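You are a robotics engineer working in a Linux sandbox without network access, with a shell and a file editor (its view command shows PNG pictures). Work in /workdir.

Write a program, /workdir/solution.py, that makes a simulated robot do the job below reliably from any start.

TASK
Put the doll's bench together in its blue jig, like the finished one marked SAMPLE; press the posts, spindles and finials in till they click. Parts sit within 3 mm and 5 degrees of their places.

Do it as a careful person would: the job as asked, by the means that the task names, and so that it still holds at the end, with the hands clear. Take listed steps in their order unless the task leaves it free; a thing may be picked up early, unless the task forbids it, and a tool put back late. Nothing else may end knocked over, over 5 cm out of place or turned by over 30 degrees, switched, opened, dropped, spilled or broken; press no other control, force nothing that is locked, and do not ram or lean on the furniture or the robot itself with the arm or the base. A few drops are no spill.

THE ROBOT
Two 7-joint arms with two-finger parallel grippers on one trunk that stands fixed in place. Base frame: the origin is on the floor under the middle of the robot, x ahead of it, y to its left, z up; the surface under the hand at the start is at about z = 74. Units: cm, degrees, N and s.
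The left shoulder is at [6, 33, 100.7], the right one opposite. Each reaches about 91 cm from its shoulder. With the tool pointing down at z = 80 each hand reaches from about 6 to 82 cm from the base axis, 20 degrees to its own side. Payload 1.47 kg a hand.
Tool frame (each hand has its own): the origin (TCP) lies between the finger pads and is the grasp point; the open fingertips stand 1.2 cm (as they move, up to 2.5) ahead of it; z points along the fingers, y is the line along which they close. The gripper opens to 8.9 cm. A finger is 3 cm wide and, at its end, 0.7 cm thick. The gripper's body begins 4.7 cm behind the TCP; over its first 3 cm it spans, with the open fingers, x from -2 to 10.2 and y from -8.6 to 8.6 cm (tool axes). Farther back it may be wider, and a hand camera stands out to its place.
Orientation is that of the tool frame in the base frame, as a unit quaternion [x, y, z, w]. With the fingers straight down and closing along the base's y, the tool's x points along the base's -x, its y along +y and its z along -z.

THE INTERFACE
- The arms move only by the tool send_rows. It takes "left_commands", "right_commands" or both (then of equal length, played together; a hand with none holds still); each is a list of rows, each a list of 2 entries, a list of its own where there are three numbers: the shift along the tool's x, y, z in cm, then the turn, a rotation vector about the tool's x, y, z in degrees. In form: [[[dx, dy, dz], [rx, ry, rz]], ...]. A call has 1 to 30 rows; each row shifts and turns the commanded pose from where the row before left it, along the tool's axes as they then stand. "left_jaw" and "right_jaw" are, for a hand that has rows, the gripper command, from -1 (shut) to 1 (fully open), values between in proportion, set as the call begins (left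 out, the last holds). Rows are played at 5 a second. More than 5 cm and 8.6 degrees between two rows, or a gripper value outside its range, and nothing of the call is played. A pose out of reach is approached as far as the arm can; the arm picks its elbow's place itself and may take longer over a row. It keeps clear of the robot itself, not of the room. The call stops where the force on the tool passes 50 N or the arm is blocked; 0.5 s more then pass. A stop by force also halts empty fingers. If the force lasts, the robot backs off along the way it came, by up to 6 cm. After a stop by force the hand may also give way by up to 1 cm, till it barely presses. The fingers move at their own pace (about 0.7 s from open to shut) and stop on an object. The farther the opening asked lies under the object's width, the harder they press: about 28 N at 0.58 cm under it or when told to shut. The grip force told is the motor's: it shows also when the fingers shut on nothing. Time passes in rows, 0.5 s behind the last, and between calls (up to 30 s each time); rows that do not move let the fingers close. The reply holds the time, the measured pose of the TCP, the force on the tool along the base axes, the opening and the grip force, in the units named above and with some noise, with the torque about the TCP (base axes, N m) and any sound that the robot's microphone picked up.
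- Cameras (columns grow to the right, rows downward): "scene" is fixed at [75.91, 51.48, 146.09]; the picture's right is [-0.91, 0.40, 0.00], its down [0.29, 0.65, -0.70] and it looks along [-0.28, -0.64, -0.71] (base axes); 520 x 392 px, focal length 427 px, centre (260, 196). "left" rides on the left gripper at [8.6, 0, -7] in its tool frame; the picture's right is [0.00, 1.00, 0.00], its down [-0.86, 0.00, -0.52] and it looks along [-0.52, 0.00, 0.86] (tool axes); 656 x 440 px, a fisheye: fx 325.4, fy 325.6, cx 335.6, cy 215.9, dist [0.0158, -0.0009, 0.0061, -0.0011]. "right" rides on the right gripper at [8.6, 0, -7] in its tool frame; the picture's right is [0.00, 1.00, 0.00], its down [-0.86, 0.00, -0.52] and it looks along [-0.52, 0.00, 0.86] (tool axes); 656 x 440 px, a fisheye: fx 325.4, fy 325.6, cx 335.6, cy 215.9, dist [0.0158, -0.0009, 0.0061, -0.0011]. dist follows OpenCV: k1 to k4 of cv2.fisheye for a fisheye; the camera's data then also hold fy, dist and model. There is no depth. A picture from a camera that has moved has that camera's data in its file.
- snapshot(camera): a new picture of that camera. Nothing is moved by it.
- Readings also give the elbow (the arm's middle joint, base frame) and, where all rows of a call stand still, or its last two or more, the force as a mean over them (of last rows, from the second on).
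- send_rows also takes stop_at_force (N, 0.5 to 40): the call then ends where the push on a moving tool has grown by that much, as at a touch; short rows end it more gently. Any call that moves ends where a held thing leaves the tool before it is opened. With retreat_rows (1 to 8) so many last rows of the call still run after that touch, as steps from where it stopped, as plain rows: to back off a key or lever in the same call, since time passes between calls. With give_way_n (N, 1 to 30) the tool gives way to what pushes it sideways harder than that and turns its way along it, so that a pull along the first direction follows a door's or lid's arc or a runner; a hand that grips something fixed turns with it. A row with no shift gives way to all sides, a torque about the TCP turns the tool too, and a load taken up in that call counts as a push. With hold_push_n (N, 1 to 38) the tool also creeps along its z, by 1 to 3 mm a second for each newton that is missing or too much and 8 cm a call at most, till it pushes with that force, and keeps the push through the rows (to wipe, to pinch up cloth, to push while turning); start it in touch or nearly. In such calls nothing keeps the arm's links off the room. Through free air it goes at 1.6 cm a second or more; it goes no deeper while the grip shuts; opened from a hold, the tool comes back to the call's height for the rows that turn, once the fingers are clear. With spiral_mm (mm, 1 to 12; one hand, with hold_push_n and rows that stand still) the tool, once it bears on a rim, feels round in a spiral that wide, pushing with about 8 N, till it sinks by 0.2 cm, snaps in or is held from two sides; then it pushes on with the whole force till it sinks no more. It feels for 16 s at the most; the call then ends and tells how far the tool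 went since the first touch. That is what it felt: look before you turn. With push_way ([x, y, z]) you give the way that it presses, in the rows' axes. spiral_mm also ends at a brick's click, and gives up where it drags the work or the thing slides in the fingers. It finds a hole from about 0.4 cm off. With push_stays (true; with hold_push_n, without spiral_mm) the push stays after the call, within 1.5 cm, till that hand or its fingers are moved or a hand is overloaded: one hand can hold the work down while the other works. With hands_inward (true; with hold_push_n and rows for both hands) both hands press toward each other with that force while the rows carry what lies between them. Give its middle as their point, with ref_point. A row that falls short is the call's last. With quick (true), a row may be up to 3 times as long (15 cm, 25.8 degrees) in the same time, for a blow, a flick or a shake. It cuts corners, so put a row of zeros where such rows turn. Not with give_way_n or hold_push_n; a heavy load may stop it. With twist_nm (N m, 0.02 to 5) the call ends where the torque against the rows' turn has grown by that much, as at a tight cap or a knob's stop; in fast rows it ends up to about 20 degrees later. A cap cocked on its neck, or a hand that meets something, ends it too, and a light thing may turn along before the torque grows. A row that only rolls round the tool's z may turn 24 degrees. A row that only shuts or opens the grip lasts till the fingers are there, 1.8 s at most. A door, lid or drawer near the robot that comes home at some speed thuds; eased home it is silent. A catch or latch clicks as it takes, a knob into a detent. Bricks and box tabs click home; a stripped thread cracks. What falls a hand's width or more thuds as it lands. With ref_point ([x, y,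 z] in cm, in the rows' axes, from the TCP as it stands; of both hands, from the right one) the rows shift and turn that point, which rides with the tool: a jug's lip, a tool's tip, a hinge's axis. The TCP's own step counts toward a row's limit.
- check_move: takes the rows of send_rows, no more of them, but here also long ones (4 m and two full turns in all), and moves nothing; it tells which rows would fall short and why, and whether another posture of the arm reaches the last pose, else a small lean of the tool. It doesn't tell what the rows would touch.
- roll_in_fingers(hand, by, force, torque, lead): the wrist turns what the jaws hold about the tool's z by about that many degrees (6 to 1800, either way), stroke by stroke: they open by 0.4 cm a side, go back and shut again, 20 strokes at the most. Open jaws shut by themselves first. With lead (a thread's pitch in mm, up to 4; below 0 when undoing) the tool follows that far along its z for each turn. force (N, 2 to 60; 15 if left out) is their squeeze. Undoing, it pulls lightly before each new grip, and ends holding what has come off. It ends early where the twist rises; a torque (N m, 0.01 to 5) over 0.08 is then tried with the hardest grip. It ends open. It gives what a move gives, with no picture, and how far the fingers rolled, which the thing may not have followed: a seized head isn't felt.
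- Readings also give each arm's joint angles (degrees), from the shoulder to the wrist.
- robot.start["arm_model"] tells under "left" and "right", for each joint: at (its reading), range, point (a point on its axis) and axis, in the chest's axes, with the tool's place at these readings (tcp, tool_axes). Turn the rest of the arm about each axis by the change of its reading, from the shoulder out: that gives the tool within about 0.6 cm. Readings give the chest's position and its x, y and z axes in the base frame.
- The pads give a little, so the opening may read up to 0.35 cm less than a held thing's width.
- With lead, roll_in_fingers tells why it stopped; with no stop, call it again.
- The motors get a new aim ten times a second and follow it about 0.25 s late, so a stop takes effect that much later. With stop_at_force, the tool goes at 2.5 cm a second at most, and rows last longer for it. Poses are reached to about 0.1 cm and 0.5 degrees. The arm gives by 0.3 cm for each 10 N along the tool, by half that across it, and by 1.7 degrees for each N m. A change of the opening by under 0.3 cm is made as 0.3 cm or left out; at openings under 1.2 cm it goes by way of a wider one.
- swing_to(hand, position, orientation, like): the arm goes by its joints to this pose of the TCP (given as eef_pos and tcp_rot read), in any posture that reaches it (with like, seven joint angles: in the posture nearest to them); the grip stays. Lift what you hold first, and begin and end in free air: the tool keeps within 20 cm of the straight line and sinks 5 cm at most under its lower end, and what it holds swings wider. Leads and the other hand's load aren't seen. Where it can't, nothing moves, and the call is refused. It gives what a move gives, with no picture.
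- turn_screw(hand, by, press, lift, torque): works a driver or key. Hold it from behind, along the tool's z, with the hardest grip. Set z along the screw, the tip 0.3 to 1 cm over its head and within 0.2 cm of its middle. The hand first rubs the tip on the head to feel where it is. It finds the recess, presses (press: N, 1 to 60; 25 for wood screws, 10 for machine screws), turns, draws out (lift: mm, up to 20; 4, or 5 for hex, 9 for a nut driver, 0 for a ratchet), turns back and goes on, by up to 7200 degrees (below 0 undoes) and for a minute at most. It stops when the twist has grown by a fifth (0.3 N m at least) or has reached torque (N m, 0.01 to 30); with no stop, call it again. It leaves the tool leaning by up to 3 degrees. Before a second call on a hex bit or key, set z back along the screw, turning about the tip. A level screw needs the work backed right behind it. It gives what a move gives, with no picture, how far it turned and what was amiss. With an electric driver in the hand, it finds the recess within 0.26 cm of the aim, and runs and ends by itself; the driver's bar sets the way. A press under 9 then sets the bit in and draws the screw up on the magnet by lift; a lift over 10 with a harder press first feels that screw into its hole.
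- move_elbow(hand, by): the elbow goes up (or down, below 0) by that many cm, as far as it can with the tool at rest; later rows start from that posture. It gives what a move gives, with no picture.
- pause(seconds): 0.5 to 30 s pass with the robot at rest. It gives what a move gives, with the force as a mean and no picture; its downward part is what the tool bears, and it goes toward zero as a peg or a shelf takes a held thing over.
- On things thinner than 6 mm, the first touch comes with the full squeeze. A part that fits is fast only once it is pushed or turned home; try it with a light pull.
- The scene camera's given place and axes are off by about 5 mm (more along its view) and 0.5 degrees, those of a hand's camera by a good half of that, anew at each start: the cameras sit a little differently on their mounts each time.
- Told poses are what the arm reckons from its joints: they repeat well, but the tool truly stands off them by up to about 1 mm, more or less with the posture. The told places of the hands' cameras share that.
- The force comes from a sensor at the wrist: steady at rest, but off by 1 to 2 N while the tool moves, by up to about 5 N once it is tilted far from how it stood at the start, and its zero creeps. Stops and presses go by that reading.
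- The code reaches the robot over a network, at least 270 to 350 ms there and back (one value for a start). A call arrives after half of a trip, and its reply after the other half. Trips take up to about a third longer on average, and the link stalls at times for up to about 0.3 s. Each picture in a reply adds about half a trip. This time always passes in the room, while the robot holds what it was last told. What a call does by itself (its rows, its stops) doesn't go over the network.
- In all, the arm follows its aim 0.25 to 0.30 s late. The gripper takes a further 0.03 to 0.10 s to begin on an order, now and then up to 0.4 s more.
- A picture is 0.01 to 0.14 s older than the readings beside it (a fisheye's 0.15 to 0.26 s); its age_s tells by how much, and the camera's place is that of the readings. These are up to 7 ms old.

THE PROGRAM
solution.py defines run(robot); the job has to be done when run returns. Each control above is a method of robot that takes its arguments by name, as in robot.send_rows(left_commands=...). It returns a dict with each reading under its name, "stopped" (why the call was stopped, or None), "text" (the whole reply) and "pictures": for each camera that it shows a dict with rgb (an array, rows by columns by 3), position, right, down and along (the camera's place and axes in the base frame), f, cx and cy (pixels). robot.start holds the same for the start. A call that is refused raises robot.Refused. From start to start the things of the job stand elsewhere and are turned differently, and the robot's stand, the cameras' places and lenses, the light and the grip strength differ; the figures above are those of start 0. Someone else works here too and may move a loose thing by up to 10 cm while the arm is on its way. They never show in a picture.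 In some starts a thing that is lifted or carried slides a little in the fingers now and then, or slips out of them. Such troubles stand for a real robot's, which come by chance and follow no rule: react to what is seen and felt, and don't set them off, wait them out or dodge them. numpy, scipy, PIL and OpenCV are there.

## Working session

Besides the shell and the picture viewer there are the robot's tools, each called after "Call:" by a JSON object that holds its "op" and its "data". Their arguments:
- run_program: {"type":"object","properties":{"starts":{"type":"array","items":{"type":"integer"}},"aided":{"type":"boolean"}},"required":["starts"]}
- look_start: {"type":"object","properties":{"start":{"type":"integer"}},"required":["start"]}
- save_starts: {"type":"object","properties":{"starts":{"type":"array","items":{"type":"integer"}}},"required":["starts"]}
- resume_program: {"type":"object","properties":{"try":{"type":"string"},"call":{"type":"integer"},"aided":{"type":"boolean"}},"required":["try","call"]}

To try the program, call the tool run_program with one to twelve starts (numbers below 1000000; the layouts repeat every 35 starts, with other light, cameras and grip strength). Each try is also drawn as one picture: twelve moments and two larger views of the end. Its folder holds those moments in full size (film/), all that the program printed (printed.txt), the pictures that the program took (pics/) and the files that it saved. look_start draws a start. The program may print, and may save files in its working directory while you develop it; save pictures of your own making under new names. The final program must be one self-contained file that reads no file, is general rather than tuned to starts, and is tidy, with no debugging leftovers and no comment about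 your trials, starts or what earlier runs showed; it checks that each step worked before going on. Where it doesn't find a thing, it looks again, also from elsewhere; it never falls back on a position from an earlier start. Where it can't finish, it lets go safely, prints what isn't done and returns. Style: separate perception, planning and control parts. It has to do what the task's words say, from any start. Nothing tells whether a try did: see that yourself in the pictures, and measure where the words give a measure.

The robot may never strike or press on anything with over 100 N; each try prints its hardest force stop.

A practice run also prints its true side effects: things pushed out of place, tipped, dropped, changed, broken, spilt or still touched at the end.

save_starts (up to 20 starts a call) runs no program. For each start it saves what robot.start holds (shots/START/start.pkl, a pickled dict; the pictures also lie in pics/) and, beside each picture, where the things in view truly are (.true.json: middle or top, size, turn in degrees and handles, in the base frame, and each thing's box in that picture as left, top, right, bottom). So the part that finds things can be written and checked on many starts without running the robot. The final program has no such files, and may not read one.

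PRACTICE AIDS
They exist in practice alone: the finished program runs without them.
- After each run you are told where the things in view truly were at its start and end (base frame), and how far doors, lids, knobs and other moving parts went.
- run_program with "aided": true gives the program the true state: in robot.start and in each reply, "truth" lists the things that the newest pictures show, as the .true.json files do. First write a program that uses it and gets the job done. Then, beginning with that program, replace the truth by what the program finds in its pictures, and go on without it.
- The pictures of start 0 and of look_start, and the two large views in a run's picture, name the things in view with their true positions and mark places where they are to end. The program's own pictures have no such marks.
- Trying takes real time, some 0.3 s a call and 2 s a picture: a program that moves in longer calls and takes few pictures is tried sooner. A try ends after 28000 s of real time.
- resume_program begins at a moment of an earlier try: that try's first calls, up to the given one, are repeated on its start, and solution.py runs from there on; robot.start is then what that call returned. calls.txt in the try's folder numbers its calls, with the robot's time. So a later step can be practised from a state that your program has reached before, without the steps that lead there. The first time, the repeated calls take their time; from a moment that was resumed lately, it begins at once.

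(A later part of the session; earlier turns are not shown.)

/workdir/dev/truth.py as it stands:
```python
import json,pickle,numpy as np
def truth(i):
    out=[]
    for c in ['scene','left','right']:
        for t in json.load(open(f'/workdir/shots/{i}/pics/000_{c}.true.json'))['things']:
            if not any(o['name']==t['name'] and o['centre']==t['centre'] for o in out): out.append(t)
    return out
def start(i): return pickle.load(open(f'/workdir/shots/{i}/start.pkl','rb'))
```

Call:
{"op": "run_program", "data": {"starts": [0]}}

```text
start 0: the program ran to its end; ended at 56 s after 41 calls; force stops 0; side effects: none; picture: runs/003_start0/film.png
truly, at the start (base frame, cm): blue leg jig middle [62.5, -8.0, 76.7], turned -90.0 degrees; doll bench leg middle [55.0, 24.2, 79.4], turned -90.0 degrees; doll bench leg middle [55.0, 19.8, 79.4], turned -90.0 degrees; doll bench leg middle [55.0, 15.4, 79.4], turned -90.0 degrees; doll bench leg middle [55.0, 11.0, 79.4], turned -90.0 degrees; doll bench seat middle [43.4, 0.6, 75.4], turned 103.0 degrees; crest rail middle [73.7, 6.2, 76.3], turned -81.0 degrees; pale back spindle middle [68.0, -25.5, 79.6], turned -90.0 degrees; pale back spindle middle [68.0, -29.9, 79.6], turned -90.0 degrees; pale back spindle middle [68.0, -34.3, 79.6], turned -90.0 degrees; pale back spindle middle [68.0, -38.7, 79.6], turned -90.0 degrees; pale back spindle middle [68.0, -43.1, 79.6], turned -90.0 degrees; thick back post middle [68.0, 21.0, 79.6], turned -90.0 degrees; thick back post middle [68.0, 15.0, 79.6], turned -90.0 degrees; acorn finial middle [56.5, -40.4, 75.7], turned -115.0 degrees; acorn finial middle [49.0, -17.4, 75.7], turned -109.0 degrees
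truly, at the end (base frame, cm): blue leg jig middle [62.5, -8.0, 76.7], turned -90.0 degrees; doll bench leg middle [55.0, 24.2, 79.4], turned -90.0 degrees; doll bench leg middle [55.0, 19.8, 79.4], turned -90.0 degrees; doll bench leg middle [55.0, 15.4, 79.4], turned -90.0 degrees; doll bench leg middle [55.0, 11.0, 79.4], turned -90.0 degrees; doll bench seat middle [43.4, 0.6, 75.4], turned 103.0 degrees; crest rail middle [73.7, 6.2, 76.3], turned -81.0 degrees; pale back spindle middle [68.0, -25.5, 79.6], turned -90.0 degrees; pale back spindle middle [68.0, -29.9, 79.6], turned -90.0 degrees; pale back spindle middle [68.0, -34.3, 79.6], turned -90.0 degrees; pale back spindle middle [68.0, -38.7, 79.6], turned -90.0 degrees; pale back spindle middle [68.0, -43.1, 79.6], turned -90.0 degrees; thick back post middle [68.0, 21.0, 79.6], turned -90.0 degrees; thick back post middle [68.0, 15.0, 79.6], turned -90.0 degrees; acorn finial middle [56.5, -40.4, 75.7], turned -115.0 degrees; acorn finial middle [49.0, -17.4, 75.7], turned -109.0 degrees
7  0.03] ang [-0.03 -0.38  0.11] F [-0.2, 0.2, 0.1] gap 8.88 t 7.7
right go [78  0 97] err [-0.18 -2.66 -0.04] ang [-0.09 -0.02  0.33] F [0.2, 0.5, 0.2] gap 8.88 t 10.7
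right go [82 -8 95] err [ 0.11 -0.01 -0.08] ang [ 0.19  0.08 -0.17] F [0.0, -0.3, 0.4] gap 8.88 t 13.2
right go [ 80 -12  90] err [-0.06 -0.01  0.14] ang [ 0.05 -0.18 -0.1 ] F [-0.4, -0.3, 0.4] gap 8.88 t 14.9
right go [ 70 -12  97] err [ 0.09 -0.13 -0.06] ang [-0.23  0.11 -0.11] F [-0.1, 0.1, -0.2] gap 8.88 t 18.4
right go [62 -8 88] err [-0.01 -0.1   0.04] ang [-0.23 -0.11 -0.23] F [0.2, -0.1, 0.0] gap 8.88 t 19.8
right go [ 62 -16  84] err [ 0.01  0.22 -0.09] ang [0.34 0.23 0.46] F [-0.2, 0.4, 0.1] gap 8.88 t 22.3
right go [ 56 -34  92] err [-0.14  0.15 -0.01] ang [ 0.   -0.34  0.11] F [0.2, 0.2, -0.1] gap 8.88 t 24.6
right go [ 63 -34  83] err [ 0.09 -0.21 -0.01] ang [-0.09  0.19 -0.13] F [-0.5, -0.1, 0.3] gap 8.88 t 27.5
right go [ 56.5 -38.   80. ] err [-0.09  0.03  0.02] ang [ 0.11 -0.34 -0.11] F [-0.2, 0.2, 0.3] gap 8.88 t 29.5
right go [ 56.5 -38.   77.8] err [ 0.07 -0.03 -0.04] ang [-0.23  0.46 -0.11] F [0.0, -0.1, 0.1] gap 8.88 t 31.0
right go [ 50 -38 100] err [-0.04 -0.1   0.05] ang [-0.11  0.    0.34] F [-0.1, 0.4, 0.3] gap 8.88 t 33.6
left go [48.  17.6 92. ] err [0.   0.09 0.07] ang [ 0.   -0.11  0.  ] F [-0.5, 0.0, -0.1] gap 8.88 t 36.5
left go [49.  17.6 84. ] err [-0.04  0.03 -0.01] ang [0.09 0.42 0.13] F [0.0, 0.1, 0.5] gap 8.88 t 37.9
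left go [49.  17.6 94. ] err [-0.07 -0.06 -0.09] ang [-0.23 -0.11  0.  ] F [0.0, -0.2, 0.6] gap 8.88 t 40.6
left go [65 18 94] err [0.01 0.1  0.1 ] ang [0.  0.3 0. ] F [-0.2, 0.1, 0.5] gap 8.88 t 42.3
left go [67 18 88] err [ 0.06 -0.02 -0.09] ang [ 0.02 -0.15 -0.11] F [0.1, -0.4, 0.7] gap 8.88 t 43.5
left go [72  6 92] err [-0.28  0.47 -0.17] ang [ 0.23 -1.03  0.  ] F [0.4, 0.0, 0.0] gap 8.88 t 45.9
left go [44  0 92] err [0.13 0.01 0.06] ang [ 0.   -0.11  0.23] F [0.7, -0.1, 0.5] gap 8.88 t 49.6
left go [44  0 84] err [-0.03  0.03  0.01] ang [ 0.    0.11 -0.34] F [-0.1, 0.0, 0.2] gap 8.88 t 52.1
left go [ 44  20 100] err [-0.11 -0.1  -0.06] ang [-0.11 -0.11  0.  ] F [0.1, 0.2, 0.4] gap 8.88 t 55.4
{'stopped': None, 'text': 'left hand would fall short: row 1 (row 1: the arm is stretched; short by 31.2 cm and 0.0 degrees; no clear posture reaches the last pose from here)', 'left hand would fall short': 'row 1 (row 1: the arm is stretched; short by 31.2 cm and 0.0 degrees; no clear posture reaches the last pose from here)', 'pictures': {}}
```

```bash
cd /workdir && ls -R runs/003_start0 | head -90 && head -c 3500 runs/003_start0/printed.txt; head -20 runs/003_start0/calls.txt
```

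```text
runs/003_start0:
calls.txt
film
film.png
log.pkl
pics
printed.txt
solution.py

runs/003_start0/film:
00_0s.png
01_5s.png
02_11s.png
03_18s.png
04_25s.png
05_30s.png
06_30s.png
07_36s.png
08_42s.png
09_50s.png
10_55s.png
11_56s.png

runs/003_start0/pics:
000_left.json
000_left.png
000_right.json
000_right.png
000_scene.json
000_scene.png
002_right.json
002_right.png
005_right.json
005_right.png
007_right.json
007_right.png
010_right.json
010_right.png
012_right.json
012_right.png
014_right.json
014_right.png
018_right.json
018_right.png
020_right.json
020_right.png
023_right.json
023_right.png
025_right.json
025_right.png
027_right.json
027_right.png
030_right.json
030_right.png
035_left.json
035_left.png
040_left.json
040_left.png
042_left.json
042_left.png
045_left.json
045_left.png
047_left.json
047_left.png
['Refused', 'start']
left go [ 42  35 107] err [-0.03 -0.03 -0.03] ang [ 0.   -0.11  0.  ] F [-0.1, 0.5, 0.5] gap 8.88 t 2.3
time: 2.3
left_eef_pos: [41.97, 34.97, 106.97]
left_tcp_rot: [0.0, 1.0, 0.0, 0.001]
left_contact_force: [-0.1, 0.5, 0.5]
left_wrist_torque: [-0.08, -0.01, 0.0]
left_finger_gap: 8.88
left_grasp_force: 0.0
left_joint angles: [30.7, -26.5, -26.6, 122.4, -11.6, 81.7, -171.7]
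left_elbow: [-0.39, 39.5, 129.0]
right_eef_pos: [49.82, -25.82, 101.62]
right_tcp_rot: [0.0, 1.0, 0.001, 0.001]
right_contact_force: [-0.2, 0.4, 0.1]
right_wrist_torque: [-0.06, -0.02, -0.01]
right_finger_gap: 8.88
right_grasp_force: 0.0
right_joint angles: [96.1, -32.3, -71.4, 114.3, -31.0, 78.7, -145.5]
right_elbow: [12.5, -46.6, 126.39]
left joints allow a turn about the tool's z of: [60.0, -360.0]
chest position: [0.02, -0.0, 100.69]
chest axes: [[1.0, 0.0, 0.0], [0.0, 1.0, 0.0], [0.0, 0.0, 1.0]]
dict_keys(['stopped', 'text', 'time', 'left_eef_pos', 'left_tcp_rot', 'left_contact_force', 'left_wrist_torque', 'left_finger_gap', 'left_grasp_force', 'left_joint angles', 'left_elbow', 'right_eef_pos', 'right_tcp_rot', 'right_contact_force', 'right_wrist_torque', 'right_finger_gap', 'right_grasp_force', 'right_joint angles', 'right_elbow', "left joints allow a turn about the tool's z of", 'chest position', 'chest axes', 'pictures']) dict_keys([])
taken
dict_keys(['stopped', 'text', 'taken', 'pictures'])
right go [ 78 -20  97] err [0.04 0.03 0.04] ang [ 0.06  0.2  -0.22] F [-0.5, 0.3, 0.4] gap 8.88 t 5.0
right go [ 78 -10  97] err [ 0.01 -0.17  0.03] ang [-0.03 -0.38  0.11] F [-0.2, 0.2, 0.1] gap 8.88 t 7.7
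right go [78  0 97] err [-0.18 -2.66 -0.04] ang [-0.09 -0.02  0.33] F [0.2, 0.5, 0.2] gap 8.88 t 10.7
right go [82 -8 95] err [ 0.11 -0.01 -0.08] ang [ 0.19  0.08 -0.17] F [0.0, -0.3, 0.4] gap 8.88 t 13.2
right go [ 80 -12  90] err [-0.06 -0.01  0.14] ang [ 0.05 -0.18 -0.1 ] F [-0.4, -0.3, 0.4] gap 8.88 t 14.9
right go [ 70 -12  97] err [ 0.09 -0.13 -0.06] ang [-0.23  0.11 -0.11] F [-0.1, 0.1, -0.2] gap 8.88 t 18.4
right go [62 -8 88] err [-0.01 -0.1   0.04] ang [-0.23 -0.11 -0.23] F [0.2, -0.1, 0.0] gap 8.88 t 19.8
right go [ 62 -16  84] err [ 0.01  0.22 -0.09] ang [0.34 0.23 0.46] F [-0.2, 0.4, 0.1] gap 8.88 t 22.3
right go [ 56 -34  92] err [-0.14  0.15 -0.01] ang [ 0.   -0.34  0.11] F [0.2, 0.2, -0.1] gap 8.88 t 24.6
right go [ 63 -34  83] err [ 0.09 -0.21 -0.01] ang [-0.09  0.19 -0.13] F [-0.5, -0.1, 0.3] gap 8.88 t 27.5
right go [ 56.5 -38.   80. ] err [-0.09  0.03  0.02] ang [ 0.11 -0.34 -0.11] F [-0.2, 0.2, 0.3] gap 8.88 t 29.5
right go [ 56.5 -38.   77.8] err [ 0.07 -0.03 -0.04] ang [-0.23  0.46 -0.11] F [0.0, -0.1, 0.1] gap 8.88 t 31.0
right go [ 50 -38 100] err [-0.04 -0.1   0.05] ang [-0.11  0.    0.34] F [-0.1, 0.4, 0.3] gap 8.88 t 33.6
left go [48.  17.6 92. ] err [0.   0.09 0.07] ang [ 0.   -0.11  0.  ] F [-0.5, 0.0, -0.1] gap 8.88 t 36.5
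left go [49.  17.6 84. ] err [-0.04  0.03 -0.01] ang [0.09 0.42 0.13] F [0.0, 0.1, 0.5] gap 8.88 t 37.9
left go [49.  17.6 94. ] err [-0.07 -0.06 -0.09] ang [-0.23 -0.11  0.  ] F [0.0, -0.2, 0.6] gap 8.88 t 40.6
left go [65 18 94] err [0.01 0.1  0.1 ] ang [0.  0.3 0. ] F [-0.2, 0.1, 0.5] gap 8.88 t 42.3
left go [67 18 88] err [ 0.06 -0.02 -0.09] ang [ 0.02 -0.15 -0.11] F [0.1, -0.4, 0.7] gap 8.88 t 43.5
left go [72  6 92] err [-0.28  0.47 -0.17] ang [ 0.23 -1.03  0.  ] F [0.4, 0.0, 0.0] gap 8.88 t 45.9
left go [44  0 92] err [0.13 0.01 0.06] ang [ 0.   -0.11  0.23] F [0.7, -0.1, 0.5] gap 8.88 t 49.1 2.3 s send_rows
2 2.6 s snapshot
3 5.0 s send_rows
4 5.3 s snapshot
5 7.7 s send_rows
6 8.1 s snapshot
7 10.7 s send_rows
8 11.0 s snapshot
9 13.2 s send_rows
10 13.5 s snapshot
11 14.9 s send_rows
12 15.2 s snapshot
13 18.4 s send_rows
14 19.8 s send_rows
15 20.1 s snapshot
16 22.3 s send_rows
17 22.6 s snapshot
18 24.6 s send_rows
19 24.9 s snapshot
20 27.5 s send_rows
```

```bash
cd /workdir && cat > dev/show.py <<'E'
import sys,pickle,cv2,numpy as np
def load(run): 
    import glob
    d=sorted(glob.glob(f'/workdir/runs/{int(run):03d}_*'))[0]
    return pickle.load(open(d+'/log.pkl','rb'))
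def mont(ims,cols,path='/workdir/view/m.png'):
    h=max(i.shape[0] for i in ims); w=max(i.shape[1] for i in ims)
    ims=[cv2.copyMakeBorder(i,0,h-i.shape[0],0,w-i.shape[1],0) for i in ims]
    while len(ims)%cols: ims.append(ims[0]*0)
    cv2.imwrite(path,np.vstack([np.hstack(ims[r:r+cols]) for r in range(0,len(ims),cols)]))
if __name__=='__main__':
    L=load(sys.argv[1]); idx=eval(sys.argv[2]); cols=int(sys.argv[3]); sc=float(sys.argv[4])
    crop=eval(sys.argv[5]) if len(sys.argv)>5 else None
    ims=[]
    for i in idx:
        im=L[i]['pic']['rgb'][...,::-1]
        if crop: im=im[crop[1]:crop[3],crop[0]:crop[2]]
        im=cv2.resize(im,None,fx=sc,fy=sc,interpolation=cv2.INTER_CUBIC if sc>=1 else cv2.INTER_AREA)
        cv2.putText(im,f"{i} {L[i]['tag']}",(5,18),0,0.6,(0,0,255),2)
        ims.append(im)
    mont(ims,cols)
E
python3 dev/show.py 3 "[1,2,4,5]" 2 1.4
```

```text
(no output)
```

View /workdir/view/m.png

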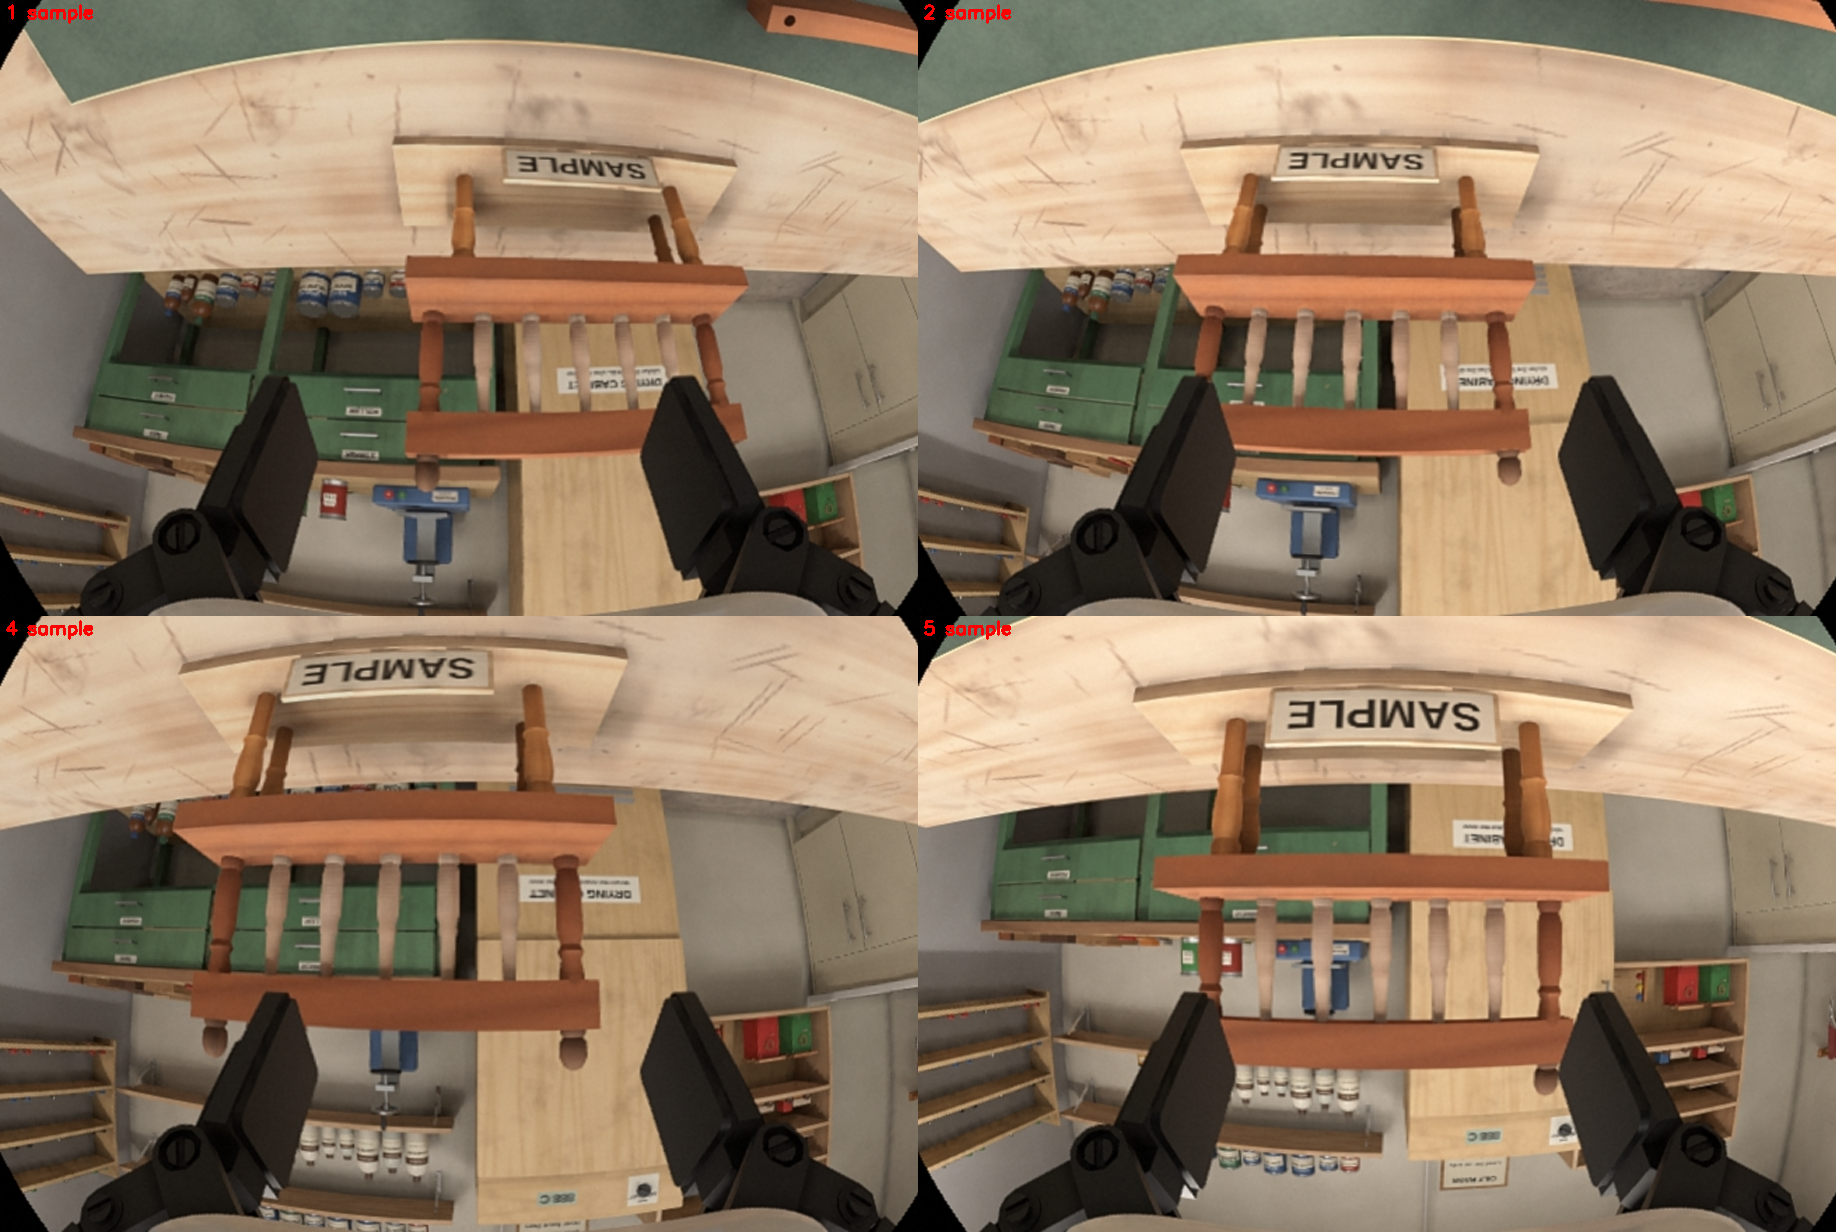

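```bash
cd /workdir && python3 dev/show.py 3 "[6,7,9,11,12,13,14,15,16]" 3 1
```

```text
(no output)
```

View /workdir/view/m.png

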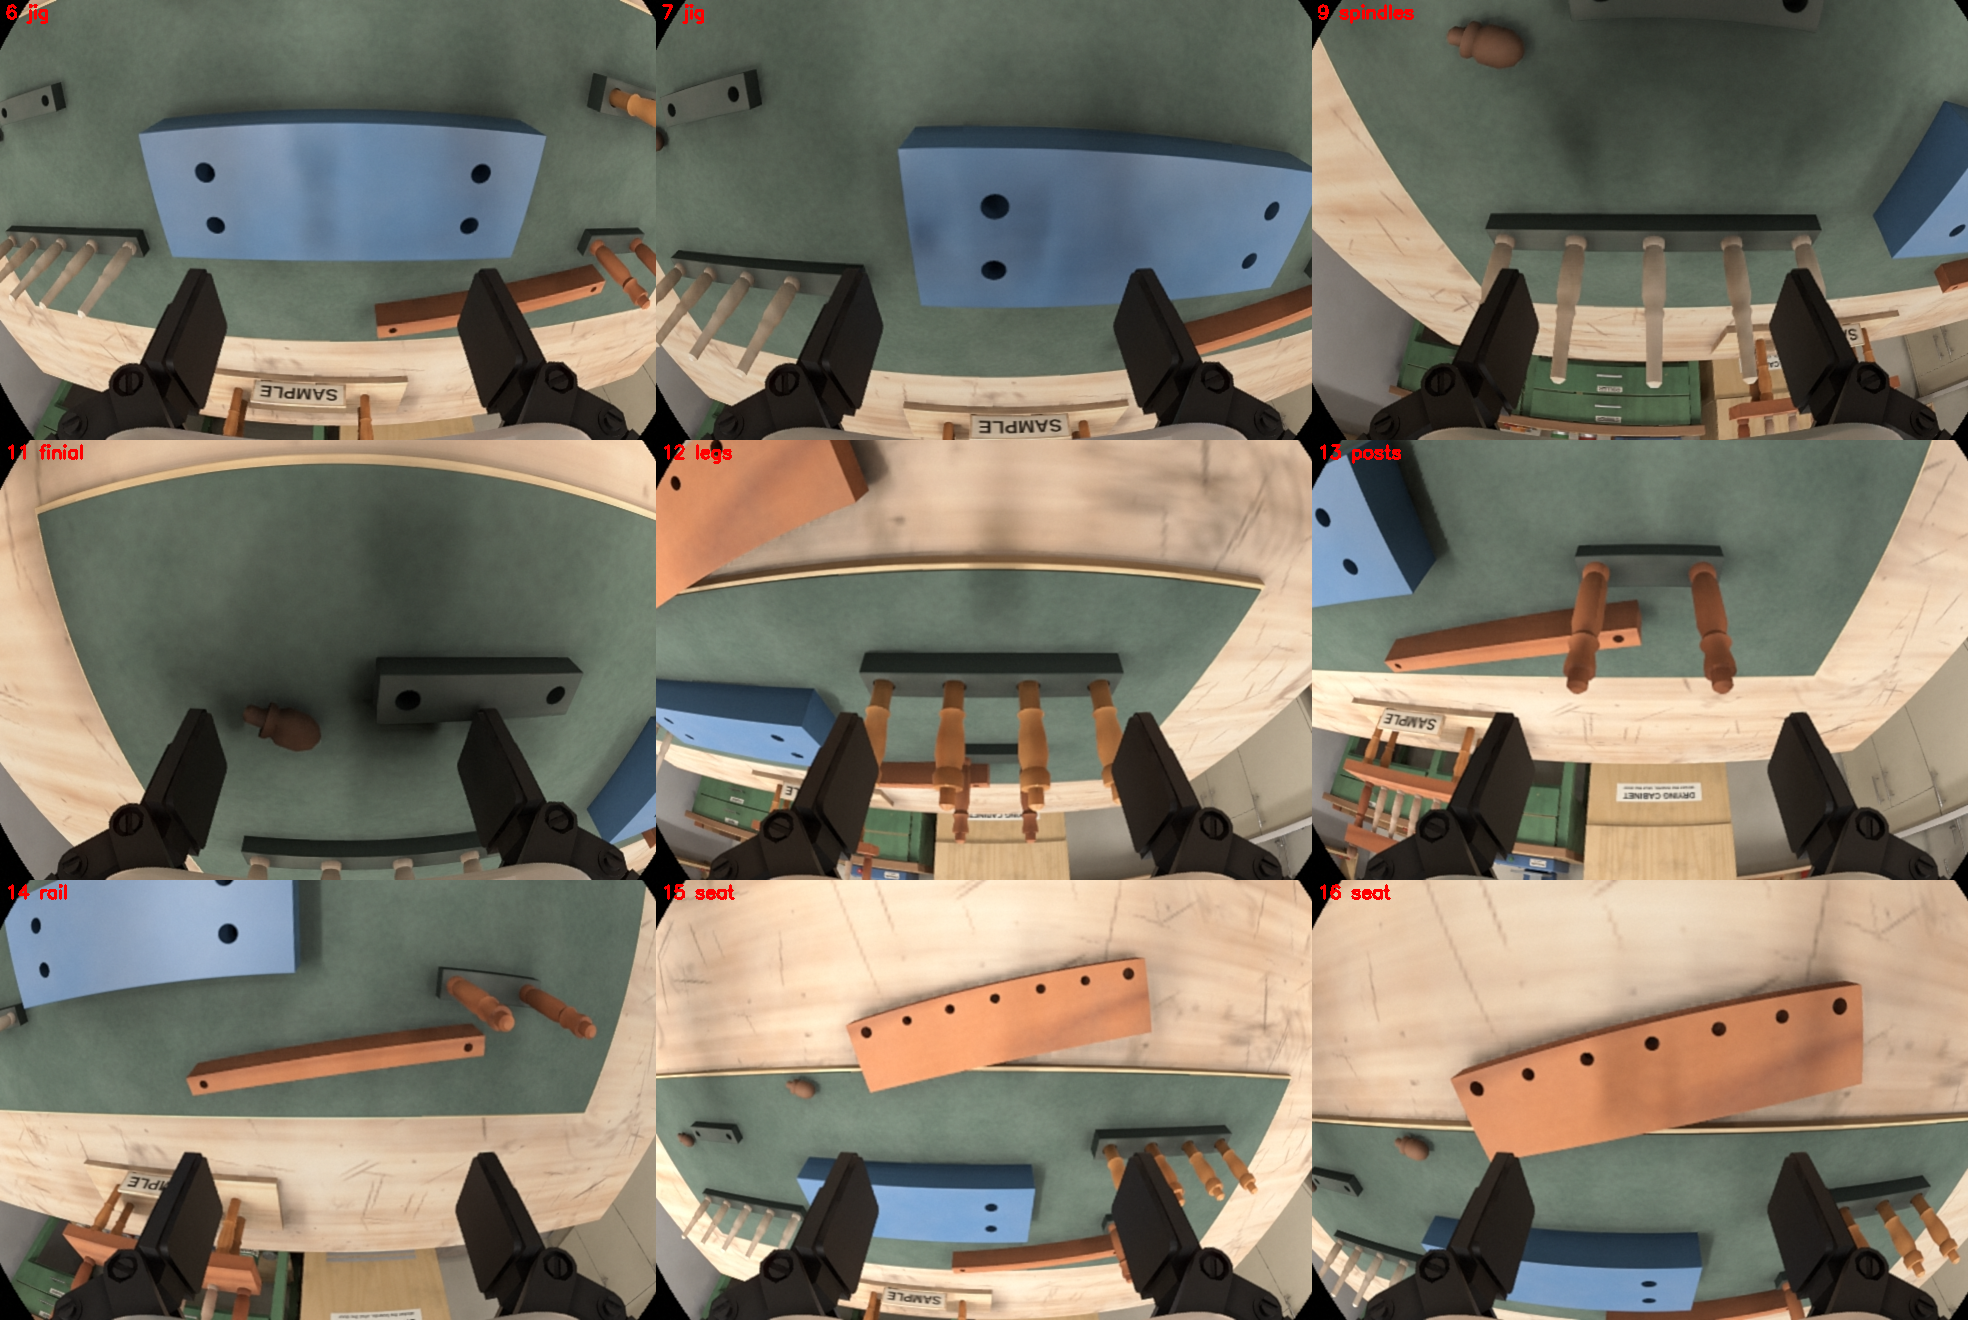

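```bash
cd /workdir && cat > dev/cam.py <<'E'
import numpy as np, cv2
class Cam:
    def __init__(s,p):
        s.rgb=p['rgb']; s.c=np.array(p['position'],float)
        R=np.array([p['right'],p['down'],p['along']],float).T
        u,_,v=np.linalg.svd(R); s.R=u@v
        s.f=np.array([p['f'],p.get('fy',p['f'])]); s.pp=np.array([p['cx'],p['cy']])
        s.k=np.array(p['dist']) if p.get('model')=='fisheye' else None
    def project(s,P):
        q=(np.asarray(P,float)-s.c)@s.R
        if s.k is None: return q[...,:2]/q[...,2:]*s.f+s.pp
        r=np.linalg.norm(q[...,:2],axis=-1); t=np.arctan2(r,q[...,2]); t2=t*t; k=s.k
        d=t*(1+t2*(k[0]+t2*(k[1]+t2*(k[2]+t2*k[3]))))
        return q[...,:2]*(d/np.maximum(r,1e-9))[...,None]*s.f+s.pp
    def ray(s,uv):
        m=(np.asarray(uv,float)-s.pp)/s.f
        if s.k is None: q=np.concatenate([m,np.ones(m.shape[:-1]+(1,))],-1)
        else:
            d=np.linalg.norm(m,axis=-1); t=d.copy(); k=s.k
            for _ in range(8):
                t2=t*t; t=d/(1+t2*(k[0]+t2*(k[1]+t2*(k[2]+t2*k[3]))))
            q=np.concatenate([m*(np.sin(t)/np.maximum(d,1e-9))[...,None],np.cos(t)[...,None]],-1)
        q=q@s.R.T
        return q/np.linalg.norm(q,axis=-1,keepdims=True)
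    def on_plane(s,uv,p,n=(0,0,1)):
        d=s.ray(uv); n=np.array(n,float); p=np.array([0,0,p]) if np.isscalar(p) else np.array(p)
        return s.c+d*(((p-s.c)@n)/(d@n))[...,None]
    def rect(s,o,u,v,ur,vr,res,grid=None):
        a=np.arange(ur[0],ur[1],1/res); b=np.arange(vr[0],vr[1],1/res)
        P=np.array(o,float)+a[None,:,None]*np.array(u,float)+b[:,None,None]*np.array(v,float)
        m=s.project(P).astype(np.float32)
        im=cv2.remap(s.rgb[...,::-1],m[...,0],m[...,1],cv2.INTER_CUBIC)
        if grid:
            ov=im.copy()
            for g in np.arange(np.ceil(ur[0]/grid)*grid,ur[1],grid):
                x=int(round((g-ur[0])*res)); cv2.line(ov,(x,0),(x,im.shape[0]),(255,255,0),1); cv2.putText(im,'%g'%g,(x+2,12),0,0.4,(0,0,255),1); cv2.putText(ov,'%g'%g,(x+2,12),0,0.4,(0,0,255),1)
            for g in np.arange(np.ceil(vr[0]/grid)*grid,vr[1],grid):
                y=int(round((g-vr[0])*res)); cv2.line(ov,(0,y),(im.shape[1],y),(255,255,0),1); cv2.putText(im,'%g'%abs(g),(2,y-2),0,0.4,(0,0,255),1); cv2.putText(ov,'%g'%abs(g),(2,y-2),0,0.4,(0,0,255),1)
            im=cv2.addWeighted(im,0.7,ov,0.3,0)
        return im
E
cd dev && python3 -c "
from cam import *; from show import *
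L=load(3); C=[Cam(l['pic']) for l in L]
a=C[9].rect([68,-34.3,0],[0,1,0],[0,0,-1],(-2,2),(-85,-74),80,0.5)
b=C[12].rect([55,15.4,0],[0,1,0],[0,0,-1],(-2,2),(-85,-74),80,0.5)
c=C[13].rect([68,15,0],[0,1,0],[0,0,-1],(-2,2),(-85,-74),80,0.5)
t=np.radians(-115+90)
d=C[11].rect([56.5,-40.4,75.72],[np.cos(t),np.sin(t),0],[-np.sin(t),np.cos(t),0],(-2,2),(-3,3),120,0.5)
mont([a,b,c,d],4)
def holes(c,z,thr=45):
    g=c.rgb.max(2); n,lab,st,ce=cv2.connectedComponentsWithStats((g<thr).astype(np.uint8))
    for i in range(1,n):
        if 15<st[i,4]<900:
            yy,xx=np.nonzero(lab==i); P=c.on_plane(np.c_[xx,yy],z); print(np.round(P.mean(0),2),np.round(np.ptp(P,axis=0),2),st[i,4])
for i in (6,7): print(i); holes(C[i],78.4,70)
print('rail'); holes(C[14],77.6,80)
"
```

```text
6
[ 47.94 -29.68  78.4 ] [3.38 3.92 0.  ] 711
[47.66 12.1  78.4 ] [1.33 1.5  0.  ] 133
[54.33  7.88 78.4 ] [2.37 1.74 0.  ] 622
[ 54.38 -25.76  78.4 ] [1.85 1.26 0.  ] 318
[ 54.44 -27.25  78.4 ] [0.73 0.74 0.  ] 65
[ 54.45 -32.54  78.4 ] [0.73 0.7  0.  ] 42
[ 56.1  -33.85  78.4 ] [1.01 0.76 0.  ] 39
[ 60.34 -15.72  78.4 ] [1.16 1.18 0.  ] 276
[60.35  0.52 78.4 ] [1.18 1.26 0.  ] 282
[ 63.98 -15.72  78.4 ] [1.14 1.16 0.  ] 210
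[64.01  0.52 78.4 ] [1.15 1.2  0.  ] 213
[65.08 13.55 78.4 ] [2.61 8.49 0.  ] 596
[68.74 10.53 78.4 ] [1.19 7.12 0.  ] 231
[70.53 -1.39 78.4 ] [0.95 3.36 0.  ] 123
[70.82 -3.88 78.4 ] [0.21 1.05 0.  ] 24
[ 85.21 -12.93  78.4 ] [1.95 1.03 0.  ] 25
[ 88.6  -18.64  78.4 ] [1.72 0.76 0.  ] 25
[ 96.82 -21.07  78.4 ] [3.23 0.94 0.  ] 22
[96.65 -8.62 78.4 ] [5.1  1.93 0.  ] 210
7
[ 49.54 -31.98  78.4 ] [2.53 2.95 0.  ] 725
[48.95 -0.47 78.4 ] [1.02 1.25 0.  ] 148
[ 54.44 -27.75  78.4 ] [0.79 0.78 0.  ] 157
[ 54.45 -32.88  78.4 ] [0.75 0.71 0.  ] 87
[ 55.83 -34.62  78.4 ] [1.5  1.73 0.  ] 235
[ 60.45 -15.61  78.4 ] [1.22 1.21 0.  ] 553
[60.5   0.91 78.4 ] [1.17 1.11 0.  ] 161
[64.23  0.91 78.4 ] [1.08 1.04 0.  ] 121
[65.67  9.38 78.4 ] [2.3 2.1 0. ] 109
[ 64.14 -15.6   78.4 ] [1.21 1.17 0.  ] 364
[ 66.14 -34.72  78.4 ] [0.94 0.75 0.  ] 34
[68.08 10.14 78.4 ] [1.02 5.1  0.  ] 137
[ 83.96 -15.92  78.4 ] [2.64 0.84 0.  ] 32
[ 84.63 -10.85  78.4 ] [2.81 1.   0.  ] 18
[84.31 -9.39 78.4 ] [2.86 1.24 0.  ] 28
[ 84.79 -13.55  78.4 ] [2.7  0.93 0.  ] 34
[ 84.83 -12.68  78.4 ] [2.44 0.39 0.  ] 17
rail
[ 56.78 -20.3   77.6 ] [4.19 5.05 0.  ] 700
[60.64 -0.31 77.6 ] [0.36 1.05 0.  ] 63
[56.34 32.   77.6 ] [1.51 2.03 0.  ] 133
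[ 60.22 -17.3   77.6 ] [1.18 1.06 0.  ] 100
[64.05 -0.29 77.6 ] [1.2  1.18 0.  ] 269
[ 64.03 -17.29  77.6 ] [1.16 1.12 0.  ] 100
[67.14 -7.47 77.6 ] [0.34 0.99 0.  ] 31
[67.06 -9.44 77.6 ] [0.13 2.27 0.  ] 35
[ 67.13 -12.61  77.6 ] [0.29 0.92 0.  ] 21
[ 67.2  -22.63  77.6 ] [2.19 4.74 0.  ] 315
[71.21  9.62 77.6 ] [0.4 2.3 0. ] 81
[71.64  6.94 77.6 ] [0.3  0.97 0.  ] 27
[72.03 16.39 77.6 ] [0.49 0.51 0.  ] 39
[72.31  1.79 77.6 ] [0.16 0.66 0.  ] 19
[75.16 -3.82 77.6 ] [0.46 0.46 0.  ] 27
[ 92.   -18.49  77.6 ] [1.02 1.04 0.  ] 22
[100.54  -2.42  77.6 ] [3.73 3.41 0.  ] 122
[115.97  -5.43  77.6 ] [21.09  8.07  0.  ] 762
[ 151.57 -100.83   77.6 ] [2.43 8.38 0.  ] 23
[119.69 -13.03  77.6 ] [11.68  7.37  0.  ] 386
[236.93 204.43  77.6 ] [138.38 150.6    0.  ] 265
```

View /workdir/view/m.png

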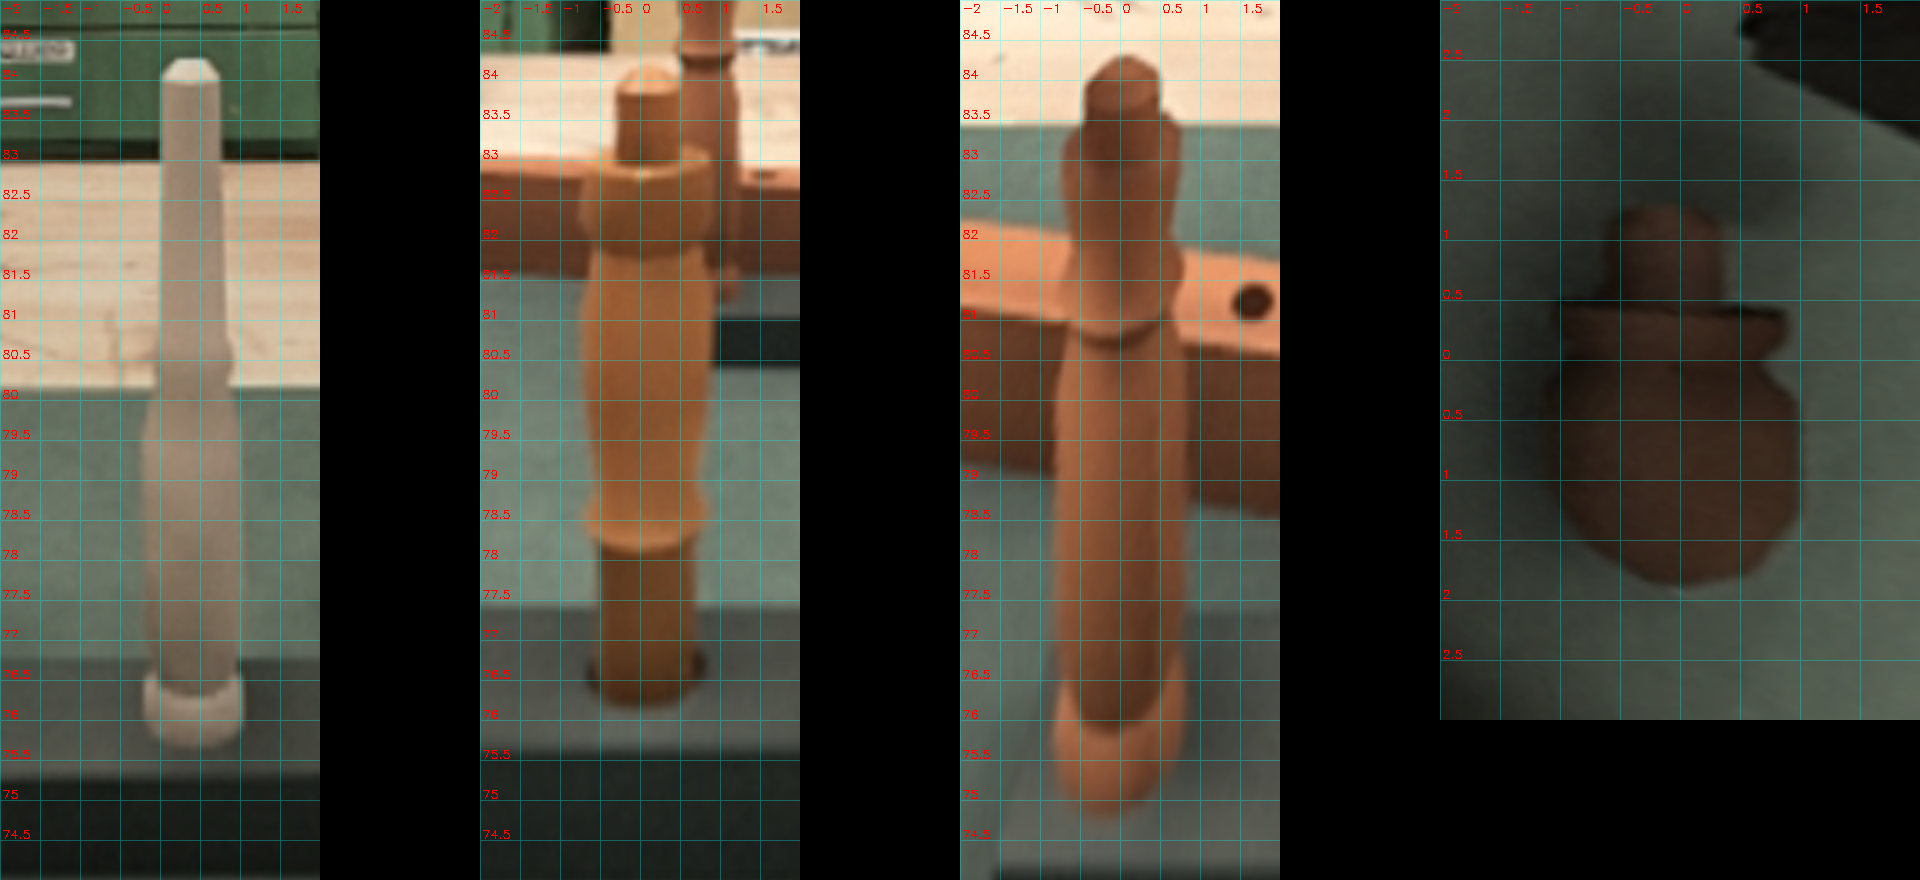

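```bash
cd /workdir/dev && python3 -c "
from truth import *
from scipy.spatial.transform import Rotation as Rot
for i in (0,5,17):
    s=start(i); print(s['chest position'],s['chest axes'],s['left_tcp_rot'],s['right_tcp_rot'], s['left_joint angles'], s['right_joint angles'])
    for c in ('left','right'):
        p=s['pictures'][c]; R=Rot.from_quat(s[c+'_tcp_rot']).as_matrix()
        print(c,p['rgb'].shape,p['f'],p['cx'],p['cy'],p['dist'],np.round(R.T@(p['position']-np.array(s[c+'_eef_pos'])),2),np.round(R.T@p['along'],3))
print(set((tuple(np.round(start(i)['chest position'],0)),start(i)['pictures']['left']['rgb'].shape,start(i)['pictures']['scene']['rgb'].shape) for i in range(35)))
def reach(S,p,z):
    c=p-24.67*z; d=S-c; dp=d-(d@z)*z; W=c+7.6*dp/np.linalg.norm(dp); return np.linalg.norm(W-S)
for i in range(35):
    t=[t for t in truth(i) if 'rail' in t['name']][0]; c=np.array(t['centre']); a=np.radians(t['yaw']); u=np.array([np.cos(a),np.sin(a),0]); v=np.array([-u[1],u[0],0])
    out=[]
    for smax,bmax in ((0,0),(0,45),(9,45),(9,60)):
      best=None
      for g in range(0,70,3):
        ok=[(h) for h,S in (('L',np.array([6,33,100.7])),('R',np.array([6,-33,100.7]))) for s in (-smax,0,smax) for b in np.radians(np.linspace(-bmax,bmax,7)) for sg in (-1,1) if reach(S,c+s*u,np.cos(b)*(np.sin(np.radians(g*sg))*v+np.cos(np.radians(g))*np.array([0,0,-1]))+np.sin(b)*u)<64]
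        if ok: best=(g,''.join(set(ok))); break
      out.append(best)
    print(i,c,t['yaw'],out)
"
```

```text
[0.02, -0.0, 100.69] [[1.0, -0.0004, 0.0], [0.0004, 1.0, 0.0], [0.0, 0.0, 1.0]] [0.0, 1.0, 0.0, 0.001] [0.0, 1.0, 0.001, 0.001] [38.8, -17.1, -14.3, 116.6, -4.2, 79.9, -154.0] [96.2, -32.3, -71.5, 114.3, -31.0, 78.7, -145.5]
left (440, 656, 3) 325.4 335.6 215.9 [ 0.0158 -0.0009  0.0061 -0.0011] [ 8.6   0.07 -6.97] [-0.517  0.001  0.856]
right (440, 656, 3) 325.4 335.6 215.9 [ 0.0158 -0.0009  0.0061 -0.0011] [ 8.67 -0.02 -7.04] [-0.518  0.001  0.855]
[-0.01, 0.01, 100.7] [[1.0, -0.0004, 0.0], [0.0004, 1.0, 0.0], [0.0, 0.0, 1.0]] [0.0, 1.0, 0.0, 0.0] [0.0, 1.0, 0.001, 0.0] [84.1, -37.1, -48.0, 120.1, -26.7, 87.0, -135.9] [29.9, -5.7, -0.6, 117.6, 0.0, 68.0, -150.7]
left (440, 656, 3) 325.4 335.6 215.9 [ 0.0158 -0.0009  0.0061 -0.0011] [ 8.58  0.08 -6.98] [-0.517  0.     0.856]
right (440, 656, 3) 325.4 335.6 215.9 [ 0.0158 -0.0009  0.0061 -0.0011] [ 8.63  0.04 -7.03] [-0.517 -0.001  0.856]
[-0.0, 0.0, 100.69] [[1.0, -0.0004, 0.0], [0.0004, 1.0, 0.0], [0.0, 0.0, 1.0]] [0.001, 1.0, 0.0, 0.0] [0.0, 1.0, 0.0, 0.0] [-32.1, -16.0, -16.5, 117.5, -4.6, 77.9, 133.0] [-53.1, -15.8, 15.7, 114.9, 4.3, 80.4, 141.3]
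left (440, 656, 3) 325.4 335.6 215.9 [ 0.0158 -0.0009  0.0061 -0.0011] [ 8.58  0.04 -6.96] [-0.517 -0.     0.856]
right (440, 656, 3) 325.4 335.6 215.9 [ 0.0158 -0.0009  0.0061 -0.0011] [ 8.64 -0.03 -7.05] [-0.517 -0.     0.856]
{((np.float64(0.0), np.float64(-0.0), np.float64(101.0)), (440, 656, 3), (392, 520, 3))}
0 [73.7  6.2 76.3] -81.0 [(6, 'L'), (0, 'L'), (0, 'L'), (0, 'L')]
1 [80.2  7.7 76.3] 60.0 [(18, 'L'), (9, 'R'), (0, 'R'), (0, 'R')]
2 [78.7  8.8 76.3] -78.0 [(15, 'L'), (0, 'L'), (0, 'L'), (0, 'L')]
3 [80.3 31.  76.3] -177.0 [None, (0, 'L'), (0, 'L'), (0, 'L')]
4 [ 75.3 -32.2  76.3] -67.0 [(0, 'R'), (0, 'R'), (0, 'R'), (0, 'R')]
5 [78.9  9.3 76.3] -70.0 [(18, 'L'), (0, 'L'), (0, 'L'), (0, 'L')]
6 [ 79.  -28.2  76.3] 90.0 [(6, 'R'), (6, 'R'), (6, 'R'), (6, 'R')]
7 [ 80.9 -17.2  76.3] -112.0 [(15, 'R'), (0, 'R'), (0, 'R'), (0, 'R')]
8 [79.4  8.4 76.3] -85.0 [(18, 'L'), (6, 'L'), (0, 'L'), (0, 'L')]
9 [81.8 24.8 76.3] -92.0 [(12, 'L'), (12, 'L'), (12, 'L'), (12, 'L')]
10 [ 49.8 -25.7  76.3] -85.0 [(0, 'R'), (0, 'LR'), (0, 'LR'), (0, 'LR')]
11 [ 74.5 -15.8  76.3] -91.0 [(0, 'R'), (0, 'R'), (0, 'R'), (0, 'R')]
12 [88.4 -7.9 75.3] -98.0 [None, (54, 'R'), (30, 'R'), (30, 'R')]
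13 [79.9 16.3 76.3] -121.0 [(12, 'L'), (6, 'L'), (0, 'R'), (0, 'R')]
14 [ 78.  -10.   76.3] -98.0 [(12, 'R'), (0, 'R'), (0, 'R'), (0, 'R')]
15 [43.3 -3.3 76. ] 164.0 [(0, 'LR'), (0, 'LR'), (0, 'LR'), (0, 'LR')]
16 [84.1 -7.6 74.8] 80.0 [(36, 'R'), (21, 'R'), (12, 'R'), (12, 'R')]
17 [66.1 35.2 76.3] -91.0 [(0, 'L'), (0, 'L'), (0, 'L'), (0, 'L')]
18 [42.8 -7.2 75.3] 97.0 [(0, 'LR'), (0, 'LR'), (0, 'LR'), (0, 'LR')]
19 [78.3 -5.3 76.3] -101.0 [(18, 'R'), (0, 'R'), (0, 'R'), (0, 'R')]
20 [83.9 -2.8 76.3] -120.0 [(48, 'L'), (6, 'R'), (0, 'R'), (0, 'R')]
21 [80.2  6.7 76.3] 116.0 [(30, 'L'), (0, 'L'), (0, 'L'), (0, 'L')]
22 [79.1 -3.  76.3] -78.0 [(21, 'R'), (9, 'L'), (0, 'L'), (0, 'L')]
23 [84.7  7.2 76.3] -91.0 [(36, 'L'), (30, 'L'), (24, 'L'), (24, 'L')]
24 [78.6  8.  76.3] 93.0 [(15, 'L'), (6, 'L'), (3, 'L'), (0, 'L')]
25 [72.3 18.  76.3] -179.0 [(0, 'L'), (0, 'L'), (0, 'LR'), (0, 'LR')]
26 [77.5 -2.8 76.3] 94.0 [(18, 'R'), (9, 'L'), (0, 'L'), (0, 'L')]
27 [77.2 -9.1 76.3] 66.0 [(12, 'R'), (0, 'R'), (0, 'R'), (0, 'R')]
28 [ 81.  -14.6  76.2] -65.0 [(15, 'R'), (12, 'R'), (0, 'L'), (0, 'L')]
29 [76.1 14.1 76.3] -80.0 [(3, 'L'), (0, 'L'), (0, 'L'), (0, 'L')]
30 [77.3 -1.7 76.3] -115.0 [(21, 'L'), (0, 'R'), (0, 'R'), (0, 'R')]
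31 [80.  26.4 76.3] -94.0 [(9, 'L'), (9, 'L'), (9, 'L'), (9, 'L')]
32 [72.9 -7.9 76.3] -89.0 [(0, 'R'), (0, 'LR'), (0, 'LR'), (0, 'LR')]
33 [72.6 -7.8 76.3] 86.0 [(0, 'R'), (0, 'R'), (0, 'LR'), (0, 'LR')]
34 [ 79.6 -28.8  76.3] 78.0 [(6, 'R'), (0, 'R'), (0, 'R'), (0, 'R')]
```

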